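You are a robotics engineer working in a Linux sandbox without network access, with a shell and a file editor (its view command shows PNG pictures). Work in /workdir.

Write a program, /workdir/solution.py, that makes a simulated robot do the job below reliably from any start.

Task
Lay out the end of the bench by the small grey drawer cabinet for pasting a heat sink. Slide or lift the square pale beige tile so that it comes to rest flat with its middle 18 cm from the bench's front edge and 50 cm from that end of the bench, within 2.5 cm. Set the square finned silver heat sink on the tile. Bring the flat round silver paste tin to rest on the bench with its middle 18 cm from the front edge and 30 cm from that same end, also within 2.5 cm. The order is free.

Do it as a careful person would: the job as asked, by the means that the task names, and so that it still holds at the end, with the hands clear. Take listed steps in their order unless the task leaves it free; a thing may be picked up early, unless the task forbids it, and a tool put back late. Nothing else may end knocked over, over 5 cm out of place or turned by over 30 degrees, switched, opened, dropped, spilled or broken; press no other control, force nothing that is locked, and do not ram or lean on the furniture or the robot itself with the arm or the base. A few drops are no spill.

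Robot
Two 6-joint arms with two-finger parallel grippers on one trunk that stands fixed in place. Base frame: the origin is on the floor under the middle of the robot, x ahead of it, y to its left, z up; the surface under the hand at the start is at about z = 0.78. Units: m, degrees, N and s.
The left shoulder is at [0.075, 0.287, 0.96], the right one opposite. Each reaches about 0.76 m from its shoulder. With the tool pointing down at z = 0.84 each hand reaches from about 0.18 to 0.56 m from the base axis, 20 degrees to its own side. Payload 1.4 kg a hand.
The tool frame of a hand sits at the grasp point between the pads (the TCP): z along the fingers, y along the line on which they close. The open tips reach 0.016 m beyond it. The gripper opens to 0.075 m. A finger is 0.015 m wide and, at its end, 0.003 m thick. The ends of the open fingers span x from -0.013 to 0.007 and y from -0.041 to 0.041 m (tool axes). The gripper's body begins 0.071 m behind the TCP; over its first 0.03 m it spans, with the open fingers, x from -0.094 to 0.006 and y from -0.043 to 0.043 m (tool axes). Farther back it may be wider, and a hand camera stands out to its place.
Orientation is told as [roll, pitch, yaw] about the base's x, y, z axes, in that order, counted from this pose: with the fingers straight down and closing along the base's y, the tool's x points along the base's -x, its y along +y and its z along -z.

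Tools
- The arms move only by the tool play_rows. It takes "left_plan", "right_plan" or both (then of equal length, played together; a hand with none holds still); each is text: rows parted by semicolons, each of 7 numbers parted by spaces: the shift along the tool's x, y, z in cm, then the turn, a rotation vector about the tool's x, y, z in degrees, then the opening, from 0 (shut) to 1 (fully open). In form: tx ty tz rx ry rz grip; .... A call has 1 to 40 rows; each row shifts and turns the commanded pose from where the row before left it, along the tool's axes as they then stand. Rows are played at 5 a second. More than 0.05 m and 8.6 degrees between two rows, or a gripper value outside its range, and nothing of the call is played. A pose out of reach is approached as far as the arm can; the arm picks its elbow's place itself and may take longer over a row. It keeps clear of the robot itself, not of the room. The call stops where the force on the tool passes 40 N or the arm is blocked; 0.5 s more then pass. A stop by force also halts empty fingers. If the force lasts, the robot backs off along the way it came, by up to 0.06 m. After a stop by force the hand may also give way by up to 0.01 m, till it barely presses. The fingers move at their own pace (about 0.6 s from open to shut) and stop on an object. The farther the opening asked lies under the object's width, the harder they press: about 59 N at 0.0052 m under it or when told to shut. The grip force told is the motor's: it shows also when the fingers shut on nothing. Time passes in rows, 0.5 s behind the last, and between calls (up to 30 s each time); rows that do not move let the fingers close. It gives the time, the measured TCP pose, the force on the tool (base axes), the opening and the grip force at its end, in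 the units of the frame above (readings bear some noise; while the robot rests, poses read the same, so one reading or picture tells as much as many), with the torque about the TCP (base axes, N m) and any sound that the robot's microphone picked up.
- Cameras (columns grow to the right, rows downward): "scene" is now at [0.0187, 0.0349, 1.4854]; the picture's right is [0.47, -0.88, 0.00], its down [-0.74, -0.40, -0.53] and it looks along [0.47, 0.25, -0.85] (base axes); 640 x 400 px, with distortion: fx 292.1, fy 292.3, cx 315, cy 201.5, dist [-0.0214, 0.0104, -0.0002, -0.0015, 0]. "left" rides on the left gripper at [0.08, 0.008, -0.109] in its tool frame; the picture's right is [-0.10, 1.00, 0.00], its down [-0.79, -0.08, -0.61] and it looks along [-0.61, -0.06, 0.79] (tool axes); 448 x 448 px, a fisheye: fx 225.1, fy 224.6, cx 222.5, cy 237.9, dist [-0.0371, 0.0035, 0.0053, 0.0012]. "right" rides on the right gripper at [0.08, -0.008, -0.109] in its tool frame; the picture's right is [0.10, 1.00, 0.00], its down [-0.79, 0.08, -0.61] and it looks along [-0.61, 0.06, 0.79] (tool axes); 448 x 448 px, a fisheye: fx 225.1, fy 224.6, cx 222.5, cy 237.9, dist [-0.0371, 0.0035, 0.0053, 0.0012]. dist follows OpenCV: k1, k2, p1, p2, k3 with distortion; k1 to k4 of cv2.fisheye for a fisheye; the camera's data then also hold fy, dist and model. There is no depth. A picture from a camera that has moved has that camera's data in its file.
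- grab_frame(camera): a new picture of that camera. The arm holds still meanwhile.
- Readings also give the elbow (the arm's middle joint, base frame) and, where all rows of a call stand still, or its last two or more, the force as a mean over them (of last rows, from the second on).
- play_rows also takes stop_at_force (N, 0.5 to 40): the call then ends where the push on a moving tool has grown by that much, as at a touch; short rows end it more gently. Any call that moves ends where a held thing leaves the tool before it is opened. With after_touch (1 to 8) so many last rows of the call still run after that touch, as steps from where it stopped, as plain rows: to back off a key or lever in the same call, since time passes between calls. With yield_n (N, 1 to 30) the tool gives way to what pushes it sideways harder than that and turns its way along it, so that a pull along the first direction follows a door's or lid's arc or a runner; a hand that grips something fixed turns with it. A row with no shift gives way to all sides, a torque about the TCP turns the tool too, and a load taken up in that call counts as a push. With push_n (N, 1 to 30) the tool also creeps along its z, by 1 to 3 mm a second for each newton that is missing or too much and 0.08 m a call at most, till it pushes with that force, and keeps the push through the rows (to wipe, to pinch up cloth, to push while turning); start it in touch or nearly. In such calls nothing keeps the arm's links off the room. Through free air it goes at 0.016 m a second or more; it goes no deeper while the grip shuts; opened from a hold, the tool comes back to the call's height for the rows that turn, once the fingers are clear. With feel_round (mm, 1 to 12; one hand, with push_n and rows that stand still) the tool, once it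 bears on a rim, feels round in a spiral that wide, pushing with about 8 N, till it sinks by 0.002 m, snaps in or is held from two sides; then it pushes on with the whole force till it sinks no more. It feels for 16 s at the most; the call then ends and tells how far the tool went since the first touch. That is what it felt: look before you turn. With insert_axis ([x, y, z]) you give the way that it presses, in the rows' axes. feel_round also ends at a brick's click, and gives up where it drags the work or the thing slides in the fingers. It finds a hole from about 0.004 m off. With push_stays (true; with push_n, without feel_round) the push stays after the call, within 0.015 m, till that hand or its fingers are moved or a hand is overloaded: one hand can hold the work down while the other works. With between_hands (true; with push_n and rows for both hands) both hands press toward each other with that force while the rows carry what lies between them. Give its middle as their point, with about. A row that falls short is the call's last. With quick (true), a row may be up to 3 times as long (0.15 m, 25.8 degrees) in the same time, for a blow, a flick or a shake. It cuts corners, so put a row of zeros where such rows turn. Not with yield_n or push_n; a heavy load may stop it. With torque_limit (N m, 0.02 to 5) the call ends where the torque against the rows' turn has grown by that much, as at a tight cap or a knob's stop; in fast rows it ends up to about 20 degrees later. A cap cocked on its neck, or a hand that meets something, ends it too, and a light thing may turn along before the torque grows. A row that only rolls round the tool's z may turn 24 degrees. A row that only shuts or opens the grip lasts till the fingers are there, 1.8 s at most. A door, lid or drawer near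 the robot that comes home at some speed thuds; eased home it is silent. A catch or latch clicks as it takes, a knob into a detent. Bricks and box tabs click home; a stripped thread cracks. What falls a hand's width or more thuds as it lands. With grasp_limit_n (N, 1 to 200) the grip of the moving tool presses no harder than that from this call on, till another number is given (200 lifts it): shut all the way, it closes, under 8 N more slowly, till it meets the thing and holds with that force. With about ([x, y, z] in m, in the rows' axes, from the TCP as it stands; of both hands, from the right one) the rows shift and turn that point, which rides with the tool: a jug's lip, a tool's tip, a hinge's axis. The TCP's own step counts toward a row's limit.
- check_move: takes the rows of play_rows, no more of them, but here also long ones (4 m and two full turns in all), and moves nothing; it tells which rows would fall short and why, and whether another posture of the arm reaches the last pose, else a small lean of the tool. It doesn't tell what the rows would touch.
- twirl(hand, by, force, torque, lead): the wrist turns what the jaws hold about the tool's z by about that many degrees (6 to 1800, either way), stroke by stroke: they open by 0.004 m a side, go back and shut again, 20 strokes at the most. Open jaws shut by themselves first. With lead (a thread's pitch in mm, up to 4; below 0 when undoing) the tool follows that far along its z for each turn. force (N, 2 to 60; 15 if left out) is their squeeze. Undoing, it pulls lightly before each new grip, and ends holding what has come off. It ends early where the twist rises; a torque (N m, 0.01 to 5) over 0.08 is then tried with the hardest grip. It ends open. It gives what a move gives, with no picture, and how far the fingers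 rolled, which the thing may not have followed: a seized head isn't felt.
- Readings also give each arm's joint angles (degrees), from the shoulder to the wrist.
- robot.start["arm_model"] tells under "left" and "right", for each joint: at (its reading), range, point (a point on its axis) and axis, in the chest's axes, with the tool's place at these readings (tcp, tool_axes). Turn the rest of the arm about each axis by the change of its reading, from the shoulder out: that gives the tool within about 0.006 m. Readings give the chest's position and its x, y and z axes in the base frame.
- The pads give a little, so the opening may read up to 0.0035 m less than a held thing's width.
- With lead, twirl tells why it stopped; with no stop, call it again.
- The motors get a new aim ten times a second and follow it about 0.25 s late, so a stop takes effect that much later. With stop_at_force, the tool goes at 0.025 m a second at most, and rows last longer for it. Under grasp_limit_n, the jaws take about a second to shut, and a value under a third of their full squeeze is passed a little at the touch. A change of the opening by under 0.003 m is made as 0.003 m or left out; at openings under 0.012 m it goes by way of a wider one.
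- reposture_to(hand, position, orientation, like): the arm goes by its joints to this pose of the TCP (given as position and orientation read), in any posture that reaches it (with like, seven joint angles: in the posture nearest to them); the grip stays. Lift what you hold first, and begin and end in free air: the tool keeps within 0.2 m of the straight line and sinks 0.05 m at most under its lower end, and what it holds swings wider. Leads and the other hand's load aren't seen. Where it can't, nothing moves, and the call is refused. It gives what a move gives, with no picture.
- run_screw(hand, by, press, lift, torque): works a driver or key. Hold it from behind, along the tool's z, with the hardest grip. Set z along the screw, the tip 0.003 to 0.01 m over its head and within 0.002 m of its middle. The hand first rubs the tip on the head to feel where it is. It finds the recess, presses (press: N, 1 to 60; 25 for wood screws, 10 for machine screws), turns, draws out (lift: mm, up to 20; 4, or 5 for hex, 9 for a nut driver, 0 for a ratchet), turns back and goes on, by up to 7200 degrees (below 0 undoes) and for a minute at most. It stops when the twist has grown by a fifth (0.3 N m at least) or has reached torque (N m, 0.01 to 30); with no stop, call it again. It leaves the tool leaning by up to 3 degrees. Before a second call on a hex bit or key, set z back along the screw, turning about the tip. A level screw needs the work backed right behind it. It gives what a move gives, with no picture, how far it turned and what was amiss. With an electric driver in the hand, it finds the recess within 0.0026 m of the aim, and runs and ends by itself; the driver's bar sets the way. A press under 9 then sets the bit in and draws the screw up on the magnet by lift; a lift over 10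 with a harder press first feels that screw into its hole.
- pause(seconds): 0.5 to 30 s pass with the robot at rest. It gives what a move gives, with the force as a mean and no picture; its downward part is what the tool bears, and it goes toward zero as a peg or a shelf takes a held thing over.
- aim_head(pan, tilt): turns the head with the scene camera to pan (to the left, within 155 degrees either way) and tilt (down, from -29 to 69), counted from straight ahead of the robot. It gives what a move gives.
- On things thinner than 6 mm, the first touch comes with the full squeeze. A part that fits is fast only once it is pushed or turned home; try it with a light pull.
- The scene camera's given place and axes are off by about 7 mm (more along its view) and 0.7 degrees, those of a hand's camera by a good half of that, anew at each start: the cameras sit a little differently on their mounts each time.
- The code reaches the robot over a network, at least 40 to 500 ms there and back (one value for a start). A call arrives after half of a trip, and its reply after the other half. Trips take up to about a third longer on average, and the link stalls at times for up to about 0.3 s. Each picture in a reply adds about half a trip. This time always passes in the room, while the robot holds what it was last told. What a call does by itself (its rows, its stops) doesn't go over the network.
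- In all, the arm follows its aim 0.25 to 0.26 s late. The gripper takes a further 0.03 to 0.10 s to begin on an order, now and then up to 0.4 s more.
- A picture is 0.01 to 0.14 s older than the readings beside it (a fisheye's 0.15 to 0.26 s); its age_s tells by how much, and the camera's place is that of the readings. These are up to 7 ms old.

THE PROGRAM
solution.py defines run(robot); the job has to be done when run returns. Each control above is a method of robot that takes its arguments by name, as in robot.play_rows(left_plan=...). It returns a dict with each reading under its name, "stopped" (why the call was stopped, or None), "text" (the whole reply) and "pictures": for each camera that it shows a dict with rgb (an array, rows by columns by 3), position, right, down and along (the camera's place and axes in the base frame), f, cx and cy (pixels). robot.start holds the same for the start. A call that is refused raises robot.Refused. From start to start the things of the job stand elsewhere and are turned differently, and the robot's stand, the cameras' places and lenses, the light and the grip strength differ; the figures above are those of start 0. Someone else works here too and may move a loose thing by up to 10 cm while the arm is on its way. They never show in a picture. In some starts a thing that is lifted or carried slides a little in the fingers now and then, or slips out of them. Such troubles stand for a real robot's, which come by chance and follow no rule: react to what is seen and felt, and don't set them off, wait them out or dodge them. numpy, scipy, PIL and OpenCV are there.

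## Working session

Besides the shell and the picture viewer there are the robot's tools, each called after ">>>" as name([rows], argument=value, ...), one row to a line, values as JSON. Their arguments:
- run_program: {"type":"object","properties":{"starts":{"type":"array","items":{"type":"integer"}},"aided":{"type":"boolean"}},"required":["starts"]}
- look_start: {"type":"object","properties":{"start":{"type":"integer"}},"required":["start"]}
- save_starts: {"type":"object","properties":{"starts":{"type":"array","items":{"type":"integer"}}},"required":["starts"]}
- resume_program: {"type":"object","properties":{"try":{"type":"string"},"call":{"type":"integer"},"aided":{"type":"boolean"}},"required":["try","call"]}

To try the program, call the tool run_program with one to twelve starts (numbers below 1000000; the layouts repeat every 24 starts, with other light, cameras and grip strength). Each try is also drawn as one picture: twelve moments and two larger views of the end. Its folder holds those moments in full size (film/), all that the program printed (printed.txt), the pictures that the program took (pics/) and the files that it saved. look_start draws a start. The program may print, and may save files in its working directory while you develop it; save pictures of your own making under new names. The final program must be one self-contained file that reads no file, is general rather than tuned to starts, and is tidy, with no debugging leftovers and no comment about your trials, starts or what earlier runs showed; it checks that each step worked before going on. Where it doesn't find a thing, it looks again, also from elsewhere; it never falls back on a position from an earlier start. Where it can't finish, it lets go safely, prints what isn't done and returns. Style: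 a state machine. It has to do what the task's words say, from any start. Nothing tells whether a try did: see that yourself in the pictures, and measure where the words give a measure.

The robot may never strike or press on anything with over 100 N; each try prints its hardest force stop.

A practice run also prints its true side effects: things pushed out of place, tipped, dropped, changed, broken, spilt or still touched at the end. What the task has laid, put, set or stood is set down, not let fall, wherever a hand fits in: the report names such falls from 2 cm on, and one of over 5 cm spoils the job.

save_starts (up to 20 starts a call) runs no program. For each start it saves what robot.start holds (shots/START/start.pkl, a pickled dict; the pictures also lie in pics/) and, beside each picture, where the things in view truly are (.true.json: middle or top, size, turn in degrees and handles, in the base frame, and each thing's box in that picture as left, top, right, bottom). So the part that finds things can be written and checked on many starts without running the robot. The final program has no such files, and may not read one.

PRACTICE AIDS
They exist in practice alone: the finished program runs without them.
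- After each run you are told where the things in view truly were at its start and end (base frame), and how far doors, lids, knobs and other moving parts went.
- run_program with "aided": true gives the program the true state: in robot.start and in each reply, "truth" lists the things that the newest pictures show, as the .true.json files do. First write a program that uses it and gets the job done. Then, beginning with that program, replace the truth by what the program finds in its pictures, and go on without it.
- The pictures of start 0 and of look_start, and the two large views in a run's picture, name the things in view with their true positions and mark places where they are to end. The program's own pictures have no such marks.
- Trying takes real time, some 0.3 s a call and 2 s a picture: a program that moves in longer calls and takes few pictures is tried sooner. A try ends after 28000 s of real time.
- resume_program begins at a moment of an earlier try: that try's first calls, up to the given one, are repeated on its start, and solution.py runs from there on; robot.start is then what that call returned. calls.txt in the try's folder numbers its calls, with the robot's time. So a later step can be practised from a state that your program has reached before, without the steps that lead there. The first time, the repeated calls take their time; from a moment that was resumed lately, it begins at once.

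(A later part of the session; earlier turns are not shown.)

```bash
cd /workdir && sed -n 561,1110p solution.py
```

```text
    if rough is None:
        return None, False
    own, fits = thing_edges(thing), []
    for start in likely_turns(view, pose, rough, at_height(thing.xy, thing.top), [own, *marks]):
        fitted = fit_pose(view, start, [own, own, *marks], (7, 5, 4, 3, 2), 0.012, 0.03, 0.03)[0]
        fits.append((np.array([agreement(view, fitted, mark) for mark in [own, *marks]]).T, fitted))
    (met, seen), fitted = max(fits, key=lambda fit: fit[0][0] @ fit[0][1])
    met, seen = met[1:], seen[1:]
    if met @ seen < 0.4 * seen.sum() or np.any((seen > 0.8) & (met < 0.3)):
        return rough, seen.sum() < 0.5
    return fit_pose(view, fitted, [own], (4, 3, 2, 2), 0.004, 0.003, 0.003)[0], True


def has_slid(view, grasp, thing):
    """Whether a thing that was taken at the pose grasp now hangs clearly lower in the fingers."""
    drops = np.arange(0.0, 0.023, 0.002)
    fits = np.array([np.prod(fit_pose(view, grasp.shifted(UP * drop), [thing_edges(thing)], (4, 3, 2),
                                      0.001, 0.005, 0.005)[1:]) for drop in drops])
    return fits[drops > 0.007].max() > max(1.5 * fits[drops < 0.005].max(), 0.2)


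def sight_again(view, pose, thing):
    """A small correction of the tool's pose by a thing that was sighted just before; None if it has gone."""
    fitted = sight_thing(view, pose, thing, 0.02)
    return fitted if fitted and length(fitted.position - pose.position) < 0.012 else None


# ---------------------------------------------------------------- what stands on the bench

GOOD_MATCH = 0.72
CLUTTER_HEIGHT = 0.05
PULL_SET_BACK, PULL_DEPTH, PULL_LOWEST = 0.02, 0.018, 0.03


def prism_gap(flat_gap, height_gap):
    return np.where((flat_gap > 0) & (height_gap > 0), np.hypot(flat_gap, height_gap), np.maximum(flat_gap, height_gap))


def candidates(view, shape, bench):
    """Where the shape may be lying on the bench, the likeliest first."""
    plan = Plan(bench.place(0.0, 0.85) - 0.12, bench.place(0.45, 0.0) + 0.1, 0.002)
    from_front, from_end = bench.measure(plan.xy)
    allowed = (from_front > -0.02) & (from_front < 0.45) & (from_end > -0.01)
    found = [settle(view, guess) for guess in guesses(view, shape, plan, BENCH_Z, allowed)]
    return sorted(found, key=lambda thing: -thing.match)


def sink_on(view, tile):
    """The heat sink on this tile, or None. Less of its outline shows before the bright tile than before the bench."""
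    corners = at_height(tile.corners(), tile.top)
    view = view.without(*zip(corners, np.roll(corners, 1, axis=0)))
    plan = Plan(tile.xy - 0.13, tile.xy + 0.13, 0.002)
    near = tile.gap(plan.xy) < SINK.width / 2
    found = [settle(view, guess) for guess in guesses(view, SINK, plan, tile.top, near, least=0.12)]
    found = [sink for sink in found if sink.match > 0.18 + 0.35 * np.mean(tile.gap(sink.outline()[0]) > 0)]
    return max(found, key=lambda sink: sink.match, default=None)


def riders_on(view, tile, things):
    """What rests on the tile, if only in part; things holds what seems to lie on the bench."""
    riders = {}
    for shape, thing in things.items():
        if min(tile.gap(thing.corners()).min(), thing.gap(tile.corners()).min()) < -0.005:
            ray = at_height(thing.xy, thing.top) - view.position
            riders[shape] = replace(thing, xy=thing.xy + ray[:2] * TILE.height / ray[2], foot=tile.top)
    if (SINK in riders or SINK not in things) and (sink := sink_on(view, tile)):
        riders[SINK] = sink
    return riders


def find_things(view, bench):
    things = {}
    for shape in (SINK, TIN):
        things.update({shape: thing for thing in candidates(view, shape, bench)[:1] if thing.match > GOOD_MATCH})
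    for tile in candidates(view, TILE, bench):
        riders = riders_on(view, tile, things) if tile.match > 0.4 else {}
        if riders:
            tile = settle(view.without(*(rider.block() for rider in riders.values())), tile)
        if tile.match > (0.45 if riders else GOOD_MATCH):
            return {**things, TILE: tile, **riders}
    return things


class Clutter:
    """Everything else that lies on the dark bench top, as a map of the distance from it."""

    def __init__(self, view, bench, things):
        self.plan = Plan(bench.place(0.0, 0.9) - 0.12, bench.place(0.55, 0.0) + 0.1, 0.004)
        pixels = view.project(at_height(self.plan.xy, BENCH_Z))
        colour = np.stack([view.sample(pixels, cv2.blur(view.rgb[..., k], (2, 2))) for k in range(3)], axis=-1)
        colour = np.log(colour + 20)
        from_front, from_end = bench.measure(self.plan.xy)
        depth, width = bench.cabinet
        open_top = (from_front > 0.015) & (from_end > 0.015) & ((from_front < depth - 0.01) | (from_end > width + 0.04))
        open_top &= view.without(*(thing.block() for thing in things.values()), margin=4).sees(pixels)
        colour -= np.median(colour[open_top], axis=0)
        odd = open_top & ((colour.mean(axis=-1) > 0.32) | (np.ptp(colour, axis=-1) > 0.35))
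        odd = ndimage.binary_opening(odd, np.ones((2, 2)))
        self.distance = ndimage.distance_transform_edt(~odd) * self.plan.cell

    def gap(self, xy):
        return self.distance[self.plan.index(xy)] - self.plan.cell


@dataclass
class World:
    bench: Bench
    things: dict
    clutter: Clutter

    def moved(self, thing):
        return replace(self, things={**self.things, thing.shape: thing})

    def without(self, *shapes):
        return replace(self, things={shape: thing for shape, thing in self.things.items() if shape not in shapes})

    def riders(self, shape):
        """The things that rest on this one."""
        return [thing for thing in self.things.values() if shape == TILE and thing.foot > BENCH_Z]

    def cabinet_gap(self, points):
        from_front, from_end = self.bench.measure(points)
        depth, width = self.bench.cabinet
        body = prism_gap(depth - from_front, from_end - width)
        pulls = prism_gap(depth + PULL_SET_BACK - from_front, from_end - width - PULL_DEPTH)
        return np.minimum(body, prism_gap(pulls, BENCH_Z + PULL_LOWEST - points[..., 2]))

    def gap(self, points, but=()):
        """The distance of points from the cabinet, the clutter and the things."""
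        z = points[..., 2]
        gaps = [self.cabinet_gap(points), prism_gap(self.clutter.gap(points), z - BENCH_Z - CLUTTER_HEIGHT)]
        gaps += [prism_gap(thing.gap(points), z - thing.top) for thing in self.without(*but).things.values()]
        return np.min(gaps, axis=0)

    def marks(self, but=()):
        """The edges by which a hand camera can tell where it is."""
        lying = [thing for shape, thing in self.things.items() if shape not in but and thing.foot == BENCH_Z]
        return [thing_edges(thing) for thing in lying] + bench_edges(self.bench)


def map_bench(view):
    """The world as a picture of the head camera shows it; None if the bench's end or the cabinet isn't found."""
    bench = find_bench(view)
    if bench is None:
        return None
    things = find_things(view, bench)
    bench.cabinet = find_cabinet(view.without(*(thing.block() for thing in things.values())), bench)
    return bench.cabinet and World(bench, things, Clutter(view, bench, things))


# ---------------------------------------------------------------- the arms' build

TOOL_DOWN = np.diag([-1.0, 1.0, -1.0])


def tool_axes(yaw, tilt, lean=0.0):
    """The fingers point down, tipped forward by tilt and sideways by lean; forward is the heading yaw."""
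    return Rotation.from_euler("yxz", [-tilt, lean, yaw]).as_matrix() @ TOOL_DOWN


def read_pose(reply, hand):
    axes = Rotation.from_euler("xyz", reply[f"{hand}_orientation"], degrees=True).as_matrix() @ TOOL_DOWN
    return Pose(np.array(reply[f"{hand}_position"], float), axes)


class Linkage:
    """Closed-form kinematics. Angles: swing, shoulder, elbow, wrist pitch, wrist side, roll."""

    def __init__(self, start, hand):
        model = start["arm_model"][hand]
        used = [0, 1, 3, 4, 5, 6]
        chest = Pose(np.array(start["chest position"]), np.array(start["chest axes"]).T)
        points = chest.apply(np.array(model["point"])[used])
        axes = np.array(model["axis"])[used] @ chest.axes.T
        tool = Pose(chest.apply(model["tcp"]), chest.axes @ np.array(model["tool_axes"]).T)
        wrist = points[5] + axes[5] * ((points[4] - points[5]) @ axes[5])
        self.base = np.array([*points[0, :2], points[1, 2]])
        self.links = [length(b - a) for a, b in zip([self.base, *points[1:4]], [*points[1:4], wrist])]
        self.wrist = tool.axes.T @ (wrist - tool.position)
        angles = self.angles(tool)
        senses = np.array([np.sign(rotvec(self.pose(angles + step).axes @ self.pose(angles).axes.T) @ axis)
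                           for step, axis in zip(0.01 * np.eye(6), axes)])
        travel = np.radians(np.array(model["range"])[used] - np.array(model["at"])[used, None])
        self.limits = np.sort(angles[:, None] + senses[:, None] * travel, axis=1)

    def solve(self, pose):
        """The joint angles for a pose, and the length by which the arm could still stretch."""
        offset, upper, fore, neck = self.links
        wrist = pose.apply(self.wrist) - self.base
        swing = bearing(wrist)
        out, side = at_height(heading(swing), 0.0), at_height(heading(swing + np.pi / 2), 0.0)
        x, _, z = pose.axes.T
        pitch = np.arctan2(z[2], z @ out)
        span = np.array([wrist @ out - offset, wrist[2]]) - neck * heading(pitch)
        bend = -np.arccos(np.clip((span @ span - upper ** 2 - fore ** 2) / (2 * upper * fore), -1, 1))
        shoulder = bearing(span) - np.arctan2(fore * np.sin(bend), upper + fore * np.cos(bend))
        level = np.sin(pitch) * out - np.cos(pitch) * UP
        roll = np.arctan2(np.cross(level, x) @ z, level @ x)
        angles = [swing, shoulder, bend, pitch - shoulder - bend, np.arcsin(np.clip(z @ side, -1, 1)), roll]
        return np.array(angles), upper + fore - length(span)

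    def angles(self, pose):
        return self.solve(pose)[0]

    def pose(self, angles):
        swing, shoulder, bend, flex, aside, roll = angles
        out, side = at_height(heading(swing), 0.0), at_height(heading(swing + np.pi / 2), 0.0)
        ways = [np.cos(a) * out + np.sin(a) * UP for a in np.cumsum([0, shoulder, bend, flex])]
        z = np.cos(aside) * ways[3] + np.sin(aside) * side
        x = turn(z * roll) @ np.cross(side, ways[3])
        axes = np.stack([x, np.cross(z, x), z], axis=1)
        return Pose(self.base + np.array(self.links) @ np.array(ways) - axes @ self.wrist, axes)

    def spare(self, pose):
        """How much reach is left at this pose, in m; a joint near its stop counts 2 mm a degree."""
        angles, stretch = self.solve(pose)
        room = np.minimum(angles - self.limits[:, 0], self.limits[:, 1] - angles).min()
        return min(stretch, 0.002 * np.degrees(room))


# ---------------------------------------------------------------- planning

FINGERTIP = np.array([0.006, 0.0, 0.016])
PAD = np.array([-0.003, 0.0, 0.007])
GRIP_HEIGHT = 0.005
PUSH_HEIGHT = 0.002
CARRY_HEIGHT = 0.013
OVER_TILE = 0.02
GRIP_TILTS = (10, 20, 30, 35, 40, 44, 48)
MIN_CLEARANCE = 0.006
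MIN_SPARE = 0.02
LEAST_SPARE = 0.01
IN_EASY_REACH = (0.42, 0.0)


def gripper_balls(opening):
    """The gripper as balls (x, y, z, radius) in the tool's frame: the fingers, and all that is behind them."""
    fingers = []
    for z, far in ((0.016, -0.007), (0.006, -0.015), (-0.004, -0.023), (-0.016, -0.033), (-0.029, -0.045),
                   (-0.04, -0.06), (-0.046, -0.076), (-0.049, -0.094), (-0.064, -0.094)):
        outer = np.interp(z, *FINGER_OUTER_EDGE[::-1, [2, 1]].T) - (FULL_OPENING - opening) / 2
        fingers += [(x, side * y, z, 0.0) for x in np.linspace(0.006, far, 2 + int(-far / 0.02))
                    for y in (opening / 2, outer) for side in (1, -1)]
    body = [(x, y, z, 0.01) for x in (-0.084, -0.004) for y in np.linspace(-0.033, 0.033, 5) for z in (-0.076, -0.091)]
    body += [(-0.044, 0, -0.125, 0.035), (-0.044, 0, -0.166, 0.04), (0.088, 0, -0.119, 0.02), (0.045, 0, -0.115, 0.01)]
    return np.array(fingers), np.array(body)


def wrist_balls(link, poses):
    """The wrist's two motors as balls (x, y, z, radius) at each pose; one stands out away from the shoulder."""
    centre = tool_points(poses, link.wrist)
    side = np.cross(UP, centre - link.base)
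    out = np.cross([pose.axes[:, 2] for pose in poses], side)
    side, out = side / length(side)[:, None], out / length(out)[:, None]
    balls = np.array([(0.055, 0, 0, 0.034), (0, 0, -0.074, 0.055),
                      *[(0.089, *0.019 * heading(angle), 0.014) for angle in np.arange(6) * np.pi / 3]])
    return centre[:, None] + balls[:, :3] @ np.stack([out, side, np.cross(out, side)], axis=1), balls[:, 3]


def tool_points(poses, points):
    return np.array([pose.apply(points) for pose in poses])


def clearance(world, arm, poses, opening, handled=()):
    """The hand's least distance from anything at each pose; the fingers may touch the handled things."""
    fingers, body = gripper_balls(opening)
    gaps = world.gap(tool_points(poses, fingers[:, :3]), handled).min(axis=1)
    for points, radii in ((tool_points(poses, body[:, :3]), body[:, 3]), wrist_balls(arm.link, poses)):
        gaps = np.minimum(gaps, (np.minimum(world.gap(points), points[..., 2] - BENCH_Z) - radii).min(axis=1))
    return gaps


def tip_pose(xy, z, axes, opening=0.0):
    """The pose with the middle between the fingertips over xy and the lower tip at height z."""
    droop = abs(axes[2, 1]) * (opening / 2 + 0.003)
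    return Pose(at_height(xy, z + droop) - axes @ FINGERTIP, axes)


def between(start, end, step, angle_step=0.1):
    """Poses along the straight line from start (left out) to end."""
    spin = rotvec(end.axes @ start.axes.T)
    count = int(np.ceil(max(length(end.position - start.position) / step, length(spin) / angle_step, 1)))
    return [Pose(start.position + share * (end.position - start.position), turn(share * spin) @ start.axes)
            for share in np.arange(1, count + 1) / count]


def forward(pose):
    """The level direction in which the hand camera looks."""
    return heading(bearing(pose.axes[:, 1]) - np.pi / 2)


def approach_to(world, arm, contact, thing, opening):
    """Where to look from afar and where to hover before the fingers go down to contact; None if there is no room."""
    rise = thing.top + 0.012 - contact.apply(FINGERTIP)[2]
    hover = contact.shifted(UP * max(rise, 0.02))
    options = []
    for back, aside, up in itertools.product((0.05, 0.08), (0.0, 0.04, -0.04), (0.035, 0.055)):
        shift = at_height(-back * forward(contact) + aside * contact.axes[:2, 1], up)
        far = hover.shifted(shift)
        way = between(hover, far, 0.015)
        gaps = clearance(world, arm, way, opening)
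        if min(arm.spare(far), arm.spare(hover)) > 0.8 * LEAST_SPARE and gaps.min() > MIN_CLEARANCE:
            options.append((min(gaps[-1], 0.045) - 0.05 * length(shift), far))
    return (max(options, key=lambda option: option[0])[1], hover) if options else None


@dataclass
class Push:
    hand: str
    thing: Thing
    goal: np.ndarray
    opening: float
    contact: Pose
    far: Pose = None
    hover: Pose = None


@dataclass
class Carry:
    hand: str
    thing: Thing
    goal: Thing
    contact: Pose
    far: Pose
    hover: Pose
    route: list
    opening: float = FULL_OPENING


def push_start(thing, way, axes, opening):
    """The pose with both fingertips just behind the thing, straddling the line along which it is to go."""
    ends = np.array([[x, side * (opening / 2 + 0.001), z] for side in (1, -1)
                     for x, z in ((0.006, 0.016), (-0.012, 0.016), (0.006, 0.016 - thing.shape.height))])
    pose = tip_pose(thing.xy, BENCH_Z + PUSH_HEIGHT, axes, opening)
    backs = np.arange(0.0, 0.12, 0.001)
    gaps = thing.gap(pose.apply(ends)[None, :, :2] - backs[:, None, None] * way).min(axis=1)
    return pose.shifted(at_height(-way * backs[np.flatnonzero(gaps < 0.007)[-1] + 1], 0.0))


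def push_length(world, arm, push, way, most):
    """How far this push can go, and the least clearance and spare reach on the way."""
    thing, others = push.thing, world.without(push.thing.shape)
    steps = np.linspace(0, most, int(most / 0.015) + 2)
    poses = [push.contact.shifted(at_height(way * step, 0.0)) for step in steps]
    spare = np.array([arm.spare(pose.shifted(at_height(way * 0.012, 0.0))) for pose in poses])
    gaps = clearance(others, arm, poses, push.opening)
    gaps[0] = min(gaps[0], clearance(world, arm, poses[:1], push.opening, [thing.shape])[0])
    outline = np.vstack([thing.outline(24)[0], thing.corners()])
    room = others.gap(at_height(outline + steps[:, None, None] * way, BENCH_Z)).min(axis=1)
    edge_room = np.minimum(*world.bench.measure(thing.xy + steps[:, None] * way))
    free = ((spare > MIN_SPARE) & (gaps > MIN_CLEARANCE) & (room > min(0.01, room[0] - 0.001))
            & (edge_room > min(thing.shape.width / 2, edge_room[0] - 0.001)))
    count = len(free) if free.all() else int(np.argmin(free))
    return (steps[count - 1], gaps[:count].min(), spare[:count].min()) if count else (0.0, 0.0, 0.0)


def pushes(world, arms, thing, course, distance):
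    """The two-finger pushes along a course that are at most this long, each with its worth.

    Pulling shows the thing best, but slanted fingers ride up in a pull; upright ones hide what they push ahead.
    """
    way, low = heading(course), thing.shape == TILE
    opening = FULL_OPENING if low else 0.5 * thing.shape.width
    leans = (0,) if low else (0, 8, -8, 16, -16)
    for hand, pulls, tilt, lean in itertools.product(HANDS, (True, False), (0, 8, 16, 24, 32, 40), leans):
        axes = tool_axes(course + np.pi * pulls, np.radians(tilt), np.radians(lean))
        push = Push(hand, thing, thing.xy, opening, push_start(thing, way, axes, opening))
        if arms[hand].spare(push.contact) > MIN_SPARE and (pulls or tilt >= 24):
            travel, gap, spare = push_length(world, arms[hand], push, way, distance)
            worth = np.interp(tilt, (0, 8, 32, 40), (0.16, 0.2, 0.05, -0.3)) if pulls else 0.005 * (24 - tilt)
            worth += 15 * min(gap, 0.02) + 6 * min(spare, 0.045) - 0.008 * abs(lean)
            yield worth - 0.15 * arms[hand].distrust(push.contact), replace(push, goal=thing.xy + way * travel)


def straightened(world, arm, push, tip, axes):
    """The axes for a pull with the fingertips at tip: more upright if there is room, lest the fingers ride up."""
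    upright = turn(0.1 * axes[:, 1]) @ axes
    if push.thing.shape != TILE or axes[:2, 2] @ forward(push.contact) < 0.25:
        return axes
    pose = tip_pose(tip, BENCH_Z + PUSH_HEIGHT, upright)
    roomy = arm.spare(pose) > 1.5 * MIN_SPARE and clearance(world, arm, [pose], push.opening, [TILE])[0] > 0.03
    return upright if roomy else axes


def best_push(world, arms, options):
    """Of these pushes, each with its worth, the best that there is room to approach."""
    for _, push in sorted(options, key=lambda option: -option[0]):
        arm, end = arms[push.hand], push.contact.shifted(at_height(push.goal - push.thing.xy, 0.0))
        approach = approach_to(world, arm, push.contact, push.thing, push.opening)
        if approach and arm.can_follow([*approach, push.contact, end]):
            return replace(push, far=approach[0], hover=approach[1])
    return None


def plan_push(world, arms, thing, goal, least_gain):
    """The best straight push that takes a thing at least this share of the way to goal."""
    distance, options = length(goal - thing.xy), []
    for veer in np.radians([0, 20, -20, 40, -40, 60, -60]):
        for worth, push in pushes(world, arms, thing, bearing(goal - thing.xy) + veer, distance * np.cos(veer)):
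            gain = 1 - length(goal - push.goal) / distance
            if gain > least_gain:
                options.append((gain + worth, push))
    return best_push(world, arms, options)


def grasp_choices(thing):
    """Lists of (yaw, tilt, skew, short, aside, lean): first the plain grasps, then those for tight places.

    The fingers may stand skew to a square thing, stop short of its middle, come down aside of it, or lean.
    """
    if thing.shape.is_round:
        return (itertools.product(np.radians(np.arange(-120, 121, 10)), GRIP_TILTS, [0], [0], [0], [0]),
                itertools.product(np.radians(np.arange(-90, 91, 5)), GRIP_TILTS[-2:], [0], (0.002, 0.006, 0.009),
                                  (0.005, -0.005), np.radians([0, 4, -4, 8, -8])))
    yaws, skews, shorts = thing.yaw + np.arange(4) * np.pi / 2, np.radians([0, 6, -6, 12, -12]), (0.0, 0.009, 0.018)
    return (itertools.product(yaws, GRIP_TILTS, skews, shorts, [0], [0]),
            itertools.product(yaws, GRIP_TILTS, skews[:3], shorts, (0.003, -0.003), [0]))


def grasps(world, arm, thing):
    """Ways to take hold of a thing, best first: each with its worth, and the thing as the jaws will leave it."""
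    handled = [thing.shape] + [TILE] * (thing.foot > BENCH_Z)
    found, most_room = [], 0.0
    for choices in grasp_choices(thing):
        for yaw, tilt, skew, short, aside, lean in choices:
            gripped = replace(thing, xy=thing.xy + aside * heading(yaw + np.pi / 2), yaw=thing.yaw + skew)
            axes = tool_axes(yaw + skew, np.radians(tilt), lean)
            tip = gripped.xy - short * heading(yaw) + (axes @ (FINGERTIP - PAD))[:2]
            pose = tip_pose(tip, thing.foot + GRIP_HEIGHT - 0.025 * abs(lean), axes, FULL_OPENING)
            spare = arm.spare(pose)
            if spare < LEAST_SPARE:
                continue
            gap = clearance(world, arm, [pose, pose.shifted(UP * 0.02)], FULL_OPENING, handled).min()
            if gap > MIN_CLEARANCE:
                most_room = max(most_room, gap * (spare > MIN_SPARE))
                awkwardness = 1.2 * abs(skew) + 2.5 * abs(lean) + 20 * abs(aside) + (tilt / 80) ** 3
                awkwardness += (short / 0.015) ** 2 if thing.shape.is_round else 12 * short
                awkwardness += 0.25 * arm.distrust(pose) + 20 * max(MIN_SPARE - spare, 0.0)
                found.append((50 * min(gap, 0.02) + 8 * min(spare, 0.06) - awkwardness, pose, gripped))
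        if most_room > 0.012:
            break
    return sorted(found, key=lambda grasp: -grasp[0])


def carried(grasp, thing, goal):
    """The tool's pose when the thing, held as in grasp, stands at goal."""
    pose = grasp.spun(goal.yaw - thing.yaw, at_height(thing.xy, 0.0))
    return pose.shifted(at_height(goal.xy - thing.xy, goal.foot - thing.foot))


def route_clearance(world, arm, grasp, thing, stations):
    """The least clearance of the gripper and of the thing in it, carried through the stations."""
    poses = [carried(grasp, thing, station) for station in stations]
    poses = [pose for a, b in zip(poses, poses[1:]) for pose in between(a, b, 0.015, 0.2)]
    load = grasp.local(np.vstack([at_height(thing.outline(16)[0], thing.foot), thing.block()]))
    others = world.without(thing.shape)
    load_gaps = others.gap(tool_points(poses, load)).min(axis=1)
    gaps = np.minimum(clearance(others, arm, poses, thing.shape.width), load_gaps)
    from_start = length(np.array([pose.position for pose in poses]) - poses[0].position)
    return (gaps + np.maximum(0.02 - from_start, 0.0)).min(), poses


def plan_route(world, arm, grasp, thing, goal):
    """Stations from over the thing to over its goal: low, round the other things rather than over them."""
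    way = (goal.xy - thing.xy) / max(length(goal.xy - thing.xy), 1e-6)
    detours = sorted(itertools.product((0.5, 0.25, 0.75, 0.0), np.arange(-5, 6) * 0.03), key=lambda d: abs(d[1]))
    spare = min(MIN_SPARE, arm.spare(grasp) - 0.003)
    cramped = world.cabinet_gap(thing.block() + UP * CARRY_HEIGHT).min() < 0.012
    for extra in (0.0, 0.008, 0.02):
        first = replace(thing, xy=thing.xy - 0.03 * cramped * forward(grasp), foot=thing.foot + CARRY_HEIGHT + extra)
        last = replace(goal, foot=goal.foot + max(CARRY_HEIGHT + extra, OVER_TILE * (goal.foot > BENCH_Z)))
        for share, aside in detours:
            xy = thing.xy + share * (goal.xy - thing.xy) + aside * np.array([-way[1], way[0]])
            via = replace(first, xy=xy, yaw=thing.yaw + share * (goal.yaw - thing.yaw))
            stations = [first, via, last]
            if goal.foot > BENCH_Z and length(goal.xy - xy) > 0.14:
                stations.insert(2, replace(last, xy=goal.xy + 0.13 * (xy - goal.xy) / length(goal.xy - xy)))
            elif goal.foot > BENCH_Z:
                stations = [replace(station, foot=last.foot) for station in stations]
            if min(world.bench.measure(xy)) < min(0.06, *world.bench.measure(thing.xy)) - 0.001:
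                continue
            gap, poses = route_clearance(world, arm, grasp, thing, stations)
            if gap > 0.011 and min(arm.spare(pose) for pose in poses) > spare:
                return stations
    return None


def landings(world, arm, grasp, thing, xy, foot):
    """The turns in which a held thing can be set down at xy, best first, each with its worth."""
    found = []
    for spin in np.radians(np.arange(-120, 121, 6)):
        goal = replace(thing, xy=xy, foot=foot, yaw=thing.yaw + spin)
        pose = carried(grasp, thing, goal)
        spare = min(arm.spare(pose), arm.spare(pose.shifted(UP * 0.04)))
        if spare > MIN_SPARE + 0.01:
            gap = clearance(world.moved(goal), arm, [pose], FULL_OPENING,
                            [thing.shape] + [TILE] * (foot > BENCH_Z))[0]
            askew = abs(wrap(goal.yaw - world.things[TILE].yaw, np.pi / 2)) if foot > BENCH_Z else 0.0
            if gap > MIN_CLEARANCE:
                found.append((20 * min(gap, 0.02) + 8 * min(spare, 0.06) - 0.05 * abs(spin) - 0.3 * askew, goal))
    return sorted(found, key=lambda landing: -landing[0])


def plan_carry(world, arms, shape, xy, foot=BENCH_Z):
    """The best way to pick a thing up and set it down at xy with one hand."""
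    thing = world.things[shape]
    options = []
    for hand in HANDS:
        tilts = set()
        for worth, grasp, gripped in grasps(world, arms[hand], thing):
            tilt = round(grasp.axes[2, 2], 2)
            if tilt not in tilts:
                tilts.add(tilt)
                options += [(worth + extra, hand, grasp, gripped, goal)
                            for extra, goal in landings(world, arms[hand], grasp, gripped, xy, foot)[:6:3]]
    for _, hand, grasp, gripped, goal in sorted(options, key=lambda option: -option[0])[:12]:
        approach = approach_to(world, arms[hand], grasp, thing, FULL_OPENING)
        route = approach and plan_route(world, arms[hand], grasp, gripped, goal)
        if route and arms[hand].can_follow([*approach, grasp, *(carried(grasp, gripped, at) for at in [*route, goal])]):
            return Carry(hand, thing, goal, grasp, *approach, route)
    return None


def carries_aside(world, arms, shape, keep_clear=()):
    """Ways to carry a thing to a free spot where it is easy to take again, away from the points in keep_clear."""
    if not any(grasps(world, arm, world.things[shape]) for arm in arms.values()):
        return
    grid = world.bench.place(*np.meshgrid(np.arange(0.08, 0.25, 0.03), np.arange(0.08, 0.72, 0.03))).reshape(-1, 2)
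    room = world.gap(at_height(grid, BENCH_Z), [shape])
    for xy in keep_clear:
        room = np.minimum(room, length(grid - xy) - TILE.radius)
    spots = grid[(room > shape.radius + 0.035) & (length(grid - world.things[shape].xy) > 0.05)]
    for spot in spots[np.argsort(length(spots - IN_EASY_REACH))][:16:2]:
        carry = plan_carry(world, arms, shape, spot)
        if carry:
            yield carry


def plan_delivery(world, arms, shape, xy, foot):
    """Carry a thing to xy; where no one hand reaches both places, carry it to where the other can take over."""
    if world.without(shape, *[TILE] * (foot > BENCH_Z)).gap(at_height(xy, BENCH_Z)) < shape.radius + 0.005:
        return None
    relays = (carry for carry in carries_aside(world, arms, shape)
              if plan_carry(world.moved(carry.goal), arms, shape, xy, foot))
    return plan_carry(world, arms, shape, xy, foot) or next(relays, None)


def goal_of(world, shape):
    """Where a thing belongs: its middle and the height of what it is to rest on."""
    if shape == SINK:
```

```bash
cd /workdir && sed -n 1111,1400p solution.py
```

```text
        return world.things[TILE].xy, world.things[TILE].top
    return world.bench.place(*GOALS[shape]), BENCH_Z


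def plan_direct(world, arms, shape):
    """A step that takes a thing all or most of the way to where it belongs."""
    xy, foot = goal_of(world, shape)
    if shape != TILE:
        return plan_delivery(world, arms, shape, xy, foot)
    return None if world.riders(TILE) else plan_push(world, arms, world.things[TILE], xy, 0.7)


def plan_nudge(world, arms, shape):
    """A short push in any direction to a place from which there is a direct step; the more room there, the better."""
    thing, options = world.things[shape], []
    for course, distance in itertools.product(np.radians(np.arange(0, 360, 15)), (0.04, 0.07)):
        there = replace(thing, xy=thing.xy + distance * heading(course))
        room = world.gap(at_height(there.xy, BENCH_Z), [shape]) - shape.radius
        full = [(worth + 15 * min(room, 0.04) - 3 * distance, push) for worth, push in
                pushes(world, arms, thing, course, distance) if length(push.goal - there.xy) < 0.001]
        if full and plan_direct(world.moved(there), arms, shape):
            options += full
    return best_push(world, arms, options)


def plan_prelude(world, arms, shape):
    """A push that isn't a dead end, for a thing that no one step takes to where it belongs."""
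    thing, goal = world.things[shape], goal_of(world, shape)[0]
    if thing.foot > BENCH_Z or world.riders(shape):
        return None
    if shape == TILE and (push := plan_push(world, arms, thing, goal, 0.15)):
        there = replace(thing, xy=push.goal)
        if plan_push(world.moved(there), arms, there, goal, 0.3):
            return push
    return plan_nudge(world, arms, shape)


def plans(world, arms, misplaced):
    """Steps that bring the job on, the most useful first; None stands for one that can't be done."""
    lane = list(np.linspace(world.things[TILE].xy, goal_of(world, TILE)[0], 9)) if TILE in misplaced else []
    tin_goal = goal_of(world, TIN)[0]
    waits = {TILE: False, SINK: TILE in misplaced or TILE not in world.things,
             TIN: any(length(tin_goal - xy) < TILE.radius + TIN.radius + 0.02 for xy in lane)}
    ready = [shape for shape in misplaced if not waits[shape]]
    for plan in (plan_direct, plan_prelude):
        for shape in ready:
            yield plan(world, arms, shape)
        for shape, blocker in itertools.product(ready, (SINK, TIN)):
            if blocker != shape and blocker in world.things and plan(world.without(blocker), arms, shape):
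                for carry in carries_aside(world, arms, blocker, lane + [tin_goal] * (shape == TIN)):
                    yield carry if plan(world.moved(carry.goal), arms, shape) else None


# ---------------------------------------------------------------- moving an arm

JOINT_PLAY = np.radians([0.2, 0.55, 0.42, 0.32, 0.27, 0.25])
MOST_SAG = np.radians([1.5, 2.0, 2.5, 5.0, 5.0, 2.0])
PARKING = {"left": (0.22, 0.38, 1.02), "right": (0.22, -0.40, 1.02)}
BRISK, SLOW = 0.025, 0.007
ROWS_PER_CALL = 40


class Trouble(Exception):
    """A step didn't go as it should."""


class Bump(Trouble):
    """The hand has met something that it should have passed."""


class Arm:
    """An arm with its gripper and camera. Poses are those on the head camera's map.

    shift and twist take the motors' readings to the map; they are learnt from the hand camera, and twist
    swings round with the arm.
    lead and sag take the wanted joint angles to a command that makes up for friction and load.
    """

    def __init__(self, robot, hand):
        self.robot, self.hand = robot, hand
        self.link = Linkage(robot.start, hand)
        self.eye = Eye()
        self.shift, self.twist = np.zeros(3), np.zeros(3)
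        self.lead, self.sag = np.zeros(6), np.zeros(6)
        self.note(robot.start)
        self.command = self.read
        self.grip = min(self.opening / FULL_OPENING, 1.0)
        self.parked = False
        self.failures = []
        self.eye.view(robot.start["pictures"][hand], self.read, self.opening)

    def note(self, reply):
        self.read = read_pose(reply, self.hand)
        self.opening = reply[f"{self.hand}_opening"]

    def swing(self, pose):
        return turn(UP * bearing(pose.apply(self.link.wrist) - self.link.base))

    def on_map(self, read):
        return Pose(read.position + self.shift, turn(self.swing(read) @ self.twist) @ read.axes)

    def as_read(self, pose):
        read = Pose(pose.position - self.shift, pose.axes)
        for _ in range(2):
            read = Pose(read.position, turn(-self.swing(read) @ self.twist) @ pose.axes)
        return read

    @property
    def pose(self):
        return self.on_map(self.read)

    def correct(self, pose):
        """Take this as the pose in which the tool truly is."""
        self.shift = pose.position - self.read.position
        self.twist = self.swing(self.read).T @ rotvec(pose.axes @ self.read.axes.T)

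    def joints_for(self, pose):
        return self.link.angles(self.as_read(pose))

    def spare(self, pose):
        return self.link.spare(self.as_read(pose))

    def look(self):
        picture = self.robot.grab_frame(camera=self.hand)["pictures"][self.hand]
        return self.eye.view(picture, self.read, self.opening)

    def plan_for(self, commands):
        """The argument of play_rows or check_move that commands these poses, a row each."""
        rows = [[*100 * a.local(b.position), *np.degrees(rotvec(a.axes.T @ b.axes)), self.grip]
                for a, b in zip([self.command, *commands], commands)]
        return {f"{self.hand}_plan": "; ".join(" ".join(f"{value:.4f}" for value in row) for row in rows)}

    def can_follow(self, poses):
        """Ask the robot whether the parked arm could go through these poses, with a margin toward its own body."""
        nearer = [pose.shifted(at_height(-0.01 * heading(bearing(pose.position)), -0.004)) for pose in poses]
        path = self.way_home(None, nearer[0])[::-4] + [self.joints_for(pose) for pose in nearer]
        try:
            reply = self.robot.check_move(**self.plan_for([self.link.pose(angles) for angles in path]))
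        except self.robot.Refused:
            return False
        return "fall short" not in reply["text"]

    def distrust(self, contact):
        """How often a step has failed that began about here."""
        return sum(length(old.position - contact.position) < 0.02 and length(rotvec(old.axes @ contact.axes.T)) < 0.2
                   for old in self.failures)

    def play(self, commands, **options):
        """Command these poses, a row each."""
        for first in range(0, len(commands), ROWS_PER_CALL):
            batch = commands[first:first + ROWS_PER_CALL]
            try:
                reply = self.robot.play_rows(**self.plan_for(batch), **options)
            except self.robot.Refused as refusal:
                raise Trouble(f"the move was refused: {refusal}") from refusal
            self.note(reply)
            self.command, self.parked = batch[-1], False
            if reply["stopped"] or "out of reach" in reply["text"]:
                self.command, self.lead, self.sag = self.read, np.zeros(6), np.zeros(6)
                cause = reply["stopped"] or "the arm fell short"
                raise Bump(cause) if "force" in cause or "blocked" in cause else Trouble(cause)

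    def follow(self, path, learn=True):
        """Take the joints through these sets of angles; with learn, what they fall short by is made up next time."""
        joints, commands = self.link.angles(self.read), [self.command]
        for goal in path:
            self.lead = np.clip(self.lead + 6 * (goal - joints), -JOINT_PLAY, JOINT_PLAY)
            commands += between(commands[-1], self.link.pose(goal + self.lead - self.sag), 0.045, 0.14)
            joints = goal
        self.play(commands[1:] + commands[-1:])
        if learn:
            self.sag = np.clip(self.sag + 0.7 * (self.link.angles(self.read) - joints), -MOST_SAG, MOST_SAG)

    def move(self, *poses, step=SLOW, learn=True):
        """Move the tool through these poses in straight lines."""
        stations = [self.pose, *poses]
        way = [pose for a, b in zip(stations, stations[1:]) for pose in between(a, b, step, 4 * step)]
        self.follow([self.joints_for(pose) for pose in way], learn)

    def miss(self, pose):
        return length(self.pose.position - pose.position)

    def reach(self, pose, tolerance=0.0025, step=SLOW):
        """Move to a pose in free air and make good what is missing."""
        for _ in range(3):
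            self.move(pose, step=step)
            if self.miss(pose) < tolerance:
                break

    def confirm(self, pose):
        """Make sure that nothing has kept the tool from this pose."""
        if self.miss(pose) > 0.007:
            raise Bump("the hand met something on its way")

    def relax(self):
        """Stop leaning on whatever the tool touches."""
        self.lead, self.sag = np.zeros(6), np.zeros(6)
        self.play(between(self.command, self.read, 0.01, 0.05))

    def set_opening(self, opening, **options):
        self.grip = opening / FULL_OPENING
        self.play([self.command] * 4, **options)

    def way_home(self, world, low):
        """Joint angles from a pose over the bench to the parking place, by the way with the most room."""
        home = self.link.angles(Pose(np.array(PARKING[self.hand]), TOOL_DOWN))
        back = self.link.base[:2] - low.position[:2]
        options = []
        for rise, retreat in itertools.product((0.0, 0.04, 0.08), (0.0, 0.06, 0.12)):
            via = low.shifted(at_height(retreat * back / length(back), rise))
            if (rise or retreat) and (world is None or self.spare(via) < MIN_SPARE):
                continue
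            path = [self.joints_for(pose) for pose in [low, *between(low, via, BRISK)]]
            path += list(np.linspace(path[-1], home, int(np.abs(home - path[-1]).max() / 0.07) + 2)[1:])
            if world is None:
                return path
            poses = [self.on_map(self.link.pose(angles)) for angles in path]
            gaps = clearance(world, self, poses, FULL_OPENING)
            gaps = np.minimum(gaps, tool_points(poses, FINGERTIP)[:, 2] - BENCH_Z)
            wanted = np.minimum(gaps[0] + 0.3 * length(tool_points(poses, np.zeros(3)) - low.position), 0.07)
            options.append((min((gaps - wanted).min(), 0.0) - 0.02 * (rise + retreat), path))
        return max(options, key=lambda option: option[0])[1]

    def park(self, world):
        if not self.parked:
            self.follow(self.way_home(world, self.pose)[1:])
            if self.opening < FULL_OPENING - 0.002:
                self.set_opening(FULL_OPENING)
            self.parked = True

    def come_to(self, world, pose):
        """Go from the parking place to a pose over the bench."""
        self.follow(self.way_home(world, pose)[::-1])


# ---------------------------------------------------------------- the job

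AIMED_AT = {TILE: 0.008, SINK: 0.012, TIN: 0.008}
GOOD_ENOUGH = {TILE: 0.014, SINK: 0.018, TIN: 0.016}
HEAD_POSES = ((5, 60), (25, 62), (-12, 55), (8, 46), (5, 68))
LOOKOUTS = (("left", 0.16, 0.10), ("left", 0.12, 0.30), ("right", 0.18, 0.45), ("right", 0.18, 0.65))
GRIP_FORCE = 30
PUSH_OVERRUN = 0.004  # the soft arm gives way under a push
MOST_STEPS = 30
MOST_TROUBLES = 20
MOST_BUMPS = 6


class State(Enum):
    SURVEY = "survey"
    SEARCH = "search"
    CHOOSE = "choose"
    APPROACH = "approach"
    PUSH = "push"
    GRASP = "grasp"
    CARRY = "carry"
    SET_DOWN = "set_down"
    WITHDRAW = "withdraw"
    WRAP_UP = "wrap_up"
    FINISHED = "finished"


def level_fix(fitted, pose, thing):
    """Read a fit against a thing as news of the thing's place; of the tool it only tells height and tilt."""
    twist = rotvec(fitted.axes @ pose.axes.T)[2]
    shift = (pose.position - fitted.position) * [1, 1, 0]
    middle = Pose(at_height(thing.xy, 0.0), np.eye(3)).spun(-twist, fitted.position).shifted(shift)
    return (fitted.spun(-twist, fitted.position).shifted(shift),
            replace(thing, xy=middle.position[:2], yaw=thing.yaw - twist))


class Job:
    """The state machine. Each state is a method that gives the next state, or raises Trouble."""

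    def __init__(self, robot):
        self.robot = robot
        self.arms = {hand: Arm(robot, hand) for hand in HANDS}
        self.arm = self.arms["left"]
        self.scene = None
        self.world = None
        self.step = None
        self.held = None
        self.doubts = []
        self.steps = 0
        self.touch_ups = dict.fromkeys(SHAPES, 0)
        self.setbacks = dict.fromkeys(SHAPES, 0)

    def run(self):
        state, troubles, bumps = State.SURVEY, 0, 0
        while state != State.FINISHED:
```

```bash
cd /workdir && sed -n 1401,1673p solution.py
```

```text
            try:
                state = getattr(self, state.value)()
            except (Trouble, self.robot.Refused) as trouble:
                print(f"Trouble in {state.value}: {trouble}")
                troubles += 1
                bumps += isinstance(trouble, Bump)
                if state in (State.APPROACH, State.PUSH, State.GRASP):
                    self.arm.failures.append(self.step.contact)
                    self.setbacks[self.step.thing.shape] += 1
                state = State.WITHDRAW if troubles < MOST_TROUBLES and bumps < MOST_BUMPS else State.WRAP_UP

    # ---- finding out how things stand

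    def park(self):
        for self.arm in self.arms.values():
            self.arm.park(self.world)

    def survey(self):
        """Map the bench with the head camera, from other angles too if something is missing."""
        self.park()
        best = None
        for pan, tilt in HEAD_POSES:
            self.robot.aim_head(pan=pan, tilt=tilt)
            view = View(self.robot.grab_frame(camera="scene")["pictures"]["scene"])
            world = map_bench(view)
            if world and (best is None or len(world.things) > len(best.things)):
                self.scene, best = view, world
                if len(best.things) == len(SHAPES):
                    break
        self.world = best
        if best is None:
            return State.WRAP_UP
        return State.CHOOSE if len(best.things) == len(SHAPES) else State.SEARCH

    def search(self):
        """Look from above with the hand cameras for what the head camera doesn't show."""
        bench, things = self.world.bench, self.world.things
        for hand, from_front, from_end in LOOKOUTS:
            self.arm = arm = self.arms[hand]
            lookout = tip_pose(bench.place(from_front, from_end), BENCH_Z + 0.13, tool_axes(0.0, np.radians(25)))
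            if arm.spare(lookout) < MIN_SPARE or clearance(self.world, arm, [lookout], FULL_OPENING)[0] < 0.03:
                continue
            arm.come_to(self.world, lookout)
            view = arm.look()
            for shape, thing in things.items():
                pose, borne_out = sight(view, arm.pose, thing, self.world.marks([shape]), 0.05)
                if borne_out:
                    arm.correct(pose)
                    break
            things = {**find_things(mounted(view, arm.pose), bench), **things}
            arm.park(self.world)
            if len(things) == len(SHAPES):
                break
        self.world = World(bench, things, Clutter(self.scene, bench, things))
        return State.CHOOSE

    def miss(self, shape):
        """How far a thing is from where it belongs; infinite if that isn't known."""
        if self.world is None or not {shape, TILE if shape == SINK else shape} <= self.world.things.keys():
            return np.inf
        return length(self.world.things[shape].xy - goal_of(self.world, shape)[0])

    def allowance(self, shape):
        """How far off a thing may stay: little at first, more after each touch-up or once it bears a load."""
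        if self.world.riders(shape):
            return GOOD_ENOUGH[shape]
        return min(AIMED_AT[shape] + 0.003 * self.touch_ups[shape], GOOD_ENOUGH[shape])

    def choose(self):
        found = [shape for shape in SHAPES if shape in self.world.things]
        misplaced = [shape for shape in found if self.miss(shape) > self.allowance(shape)]
        misplaced.sort(key=lambda shape: self.setbacks[shape] // 4)
        if not misplaced or self.steps >= MOST_STEPS:
            return State.WRAP_UP
        self.steps += 1
        near = [shape for shape in misplaced if self.miss(shape) < GOOD_ENOUGH[shape]]
        self.step = next(filter(None, plans(self.world, self.arms, misplaced)), None)
        for shape in near:
            self.touch_ups[shape] += self.step is None or self.step.thing.shape == shape
        if self.step is None:
            return State.CHOOSE if near else State.WRAP_UP
        self.arm = self.arms[self.step.hand]
        return State.APPROACH

    def is_new_doubt(self, thing):
        """Note that a thing seems to have been moved; False if the head camera has since found it unmoved."""
        if any(old.shape == thing.shape and length(old.xy - thing.xy) < 0.005 for old in self.doubts):
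            return False
        self.doubts.append(thing)
        return True

    # ---- getting to a thing

    def look_at(self, thing):
        """A picture of the hand camera, without what rests on the thing."""
        riders = [self.arm.pose.local(rider.block()) for rider in self.world.riders(thing.shape)]
        return self.arm.look().without(*riders, margin=6)

    def approach(self):
        """Bring the fingers down beside the thing, correcting the arm's pose by its camera on the way.

        A thing on the bright tile stands out badly, so the tile is sighted in its stead.
        """
        arm, step = self.arm, self.step
        thing = step.thing if step.thing.foot == BENCH_Z else self.world.things[TILE]
        arm.come_to(self.world, step.far)
        pose, borne_out = sight(self.look_at(thing), arm.pose, thing, self.world.marks([thing.shape]), 0.05)
        if pose is None:
            raise Trouble(f"the {thing.shape.name} isn't where it was")
        if not borne_out and self.is_new_doubt(thing):
            raise Trouble(f"the {thing.shape.name} seems to have been moved")
        planned_spare = min(arm.spare(step.contact), MIN_SPARE)
        arm.correct(pose)
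        if min(arm.spare(step.hover), arm.spare(step.contact)) < 0.5 * planned_spare:
            raise Trouble("this way is out of reach")
        arm.grip = step.opening / FULL_OPENING
        arm.reach(step.hover, 0.003, step=0.012)
        for _ in range(3):
            arm.confirm(step.hover)
            pose = sight_again(self.look_at(thing), arm.pose, thing)
            if pose is not None:
                arm.correct(pose)
            elif self.is_new_doubt(thing):
                raise Trouble(f"the {thing.shape.name} seems to have been moved")
            if arm.miss(step.hover) < 0.004:
                break
            arm.reach(step.hover)
        arm.move(step.contact)
        arm.confirm(step.contact)
        return State.PUSH if isinstance(step, Push) else State.GRASP

    # ---- sliding

    def track(self, thing, window):
        """Where the thing is now, by the hand camera."""
        arm = self.arm
        fitted = sight_thing(arm.look(), arm.pose, thing, window)
        if fitted is None:
            raise Trouble(f"lost sight of the {thing.shape.name}")
        pose, thing = level_fix(fitted, arm.pose, thing)
        arm.correct(pose)
        self.world = self.world.moved(thing)
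        return thing

    def reseat(self, contact):
        """Lift fingers that have ridden up on the thing, and put them behind it again."""
        arm, sag_in_push = self.arm, self.arm.sag
        if arm.spare(contact.shifted(UP * 0.01)) < 0.5 * MIN_SPARE:
            raise Trouble("the fingers have ridden up")
        arm.relax()
        arm.move(arm.pose.shifted(UP * 0.005), contact.shifted(UP * 0.01))
        arm.move(contact)
        arm.sag = sag_in_push

    def push(self):
        """Push in short strides, steering by where the thing is seen after each."""
        arm, step = self.arm, self.step
        thing = self.track(step.thing, 0.02)
        way = (step.goal - step.thing.xy) / length(step.goal - step.thing.xy)
        aside, aim = np.array([-way[1], way[0]]), step.goal + PUSH_OVERRUN * way
        axes, stuck = step.contact.axes, 0.0
        while (left := (aim - thing.xy) @ way) > 0.003:
            stride = min(left, 0.025)
            steer = np.clip((aim - thing.xy) @ aside / max(left - 0.02, stride), -0.3, 0.3)
            start = arm.pose.apply(FINGERTIP)[:2]
            end = start + stride * (way + steer * aside)
            if left > 0.05:
                axes = straightened(self.world, arm, step, end, axes)
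            arm.move(tip_pose(end, BENCH_Z + PUSH_HEIGHT, axes, step.opening))
            moved = self.track(replace(thing, xy=thing.xy + arm.pose.apply(FINGERTIP)[:2] - start), 0.025)
            stuck = stuck + stride if (moved.xy - thing.xy) @ way < 0.2 * stride else 0
            thing = moved
            if stuck > 0.04:
                raise Trouble(f"the {thing.shape.name} doesn't follow the fingers")
            if arm.pose.apply(FINGERTIP)[2] > thing.top - 0.0015 and (aim - thing.xy) @ way > 0.003:
                self.reseat(push_start(thing, way, axes, step.opening))
        arm.relax()
        arm.move(arm.pose.shifted(at_height(-0.008 * way, 0.002)))
        return State.WITHDRAW

    # ---- lifting

    def holds(self, shape):
        return abs(self.arm.opening - shape.width + 0.001) < 0.004

    def grasp(self):
        arm, step = self.arm, self.step
        arm.set_opening(0.0, grasp_limit_n=GRIP_FORCE)
        arm.play([arm.command] * 3)
        if not self.holds(step.thing.shape):
            raise Trouble(f"the fingers didn't close on the {step.thing.shape.name}")
        across = arm.pose.axes[:2, 1]
        middle = step.thing.xy + across * ((arm.pose.position[:2] - step.thing.xy) @ across)
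        self.held = arm.pose, replace(step.thing, xy=middle, yaw=step.route[0].yaw)
        return State.CARRY

    def bear_to(self, station):
        self.arm.reach(carried(*self.held, station), 0.004, step=0.012)
        if not self.holds(station.shape):
            raise Trouble(f"the {station.shape.name} has slipped")

    def line_up(self, station):
        """Check the hold and correct the loaded hand by the tile, from afar in height only; False if it isn't seen."""
        arm, tile, (grasp, thing) = self.arm, self.world.things[TILE], self.held
        view = arm.look()
        if thing.foot == BENCH_Z and has_slid(view, grasp, thing):
            raise Trouble(f"the {thing.shape.name} has slid in the fingers")
        pose = sight_thing(view.without(grasp.local(thing.block()), margin=6), arm.pose, tile, 0.04, tilt=0.012)
        if pose is None:
            return False
        arm.correct(pose if tile.gap(station.xy) < 0 else level_fix(pose, arm.pose, tile)[0])
        self.bear_to(station)
        return True

    def carry(self):
        """Carry the thing low over the bench; if it is to go on the tile and the tile has gone, take it back."""
        step, lined_up = self.step, True
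        for station in step.route:
            self.bear_to(station)
            if step.goal.foot > BENCH_Z and length(station.xy - step.goal.xy) < 0.14:
                lined_up = self.line_up(station)
        if not lined_up and self.is_new_doubt(self.world.things[TILE]):
            print("The tile seems to have been moved")
            step.route, step.goal = step.route[::-1], self.held[1]
            return State.CARRY
        return State.SET_DOWN

    def lower(self, pose):
        """Take the held thing down to pose, and on till it is borne."""
        arm = self.arm
        for depth in np.arange(0.004, 0.05, 0.005):
            arm.move(pose.shifted(-UP * depth), step=0.004, learn=False)
            if arm.pose.position[2] > pose.position[2] - depth + 0.004:
                break

    def set_down(self):
        self.lower(carried(*self.held, self.step.goal))
        self.held = None
        self.world = self.world.moved(self.step.goal)
        return State.WITHDRAW

    # ---- letting go

    def withdraw(self):
        """Set down what is still held, let go, and lift the fingers clear."""
        arm, held, self.held = self.arm, self.held, None
        if held and self.holds(held[1].shape):
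            self.lower(arm.pose)
        arm.relax()
        if arm.grip == 0:
            arm.set_opening(FULL_OPENING)
        rise = BENCH_Z + 0.05 - arm.pose.apply(FINGERTIP)[2]
        if rise > 0:
            arm.move(arm.pose.shifted(UP * rise))
        return State.SURVEY

    def wrap_up(self):
        try:
            if not self.arm.parked:
                self.withdraw()
            self.park()
        except Trouble as trouble:
            print(f"Not done: the hands aren't parked ({trouble})")
        for shape in SHAPES:
            if self.miss(shape) == np.inf:
                print(f"Not done: the {shape.name} or its place wasn't found")
            elif self.miss(shape) > GOOD_ENOUGH[shape]:
                print(f"Not done: the {shape.name} is {100 * self.miss(shape):.1f} cm from its place")
        return State.FINISHED


def run(robot):
    Job(robot).run()
```

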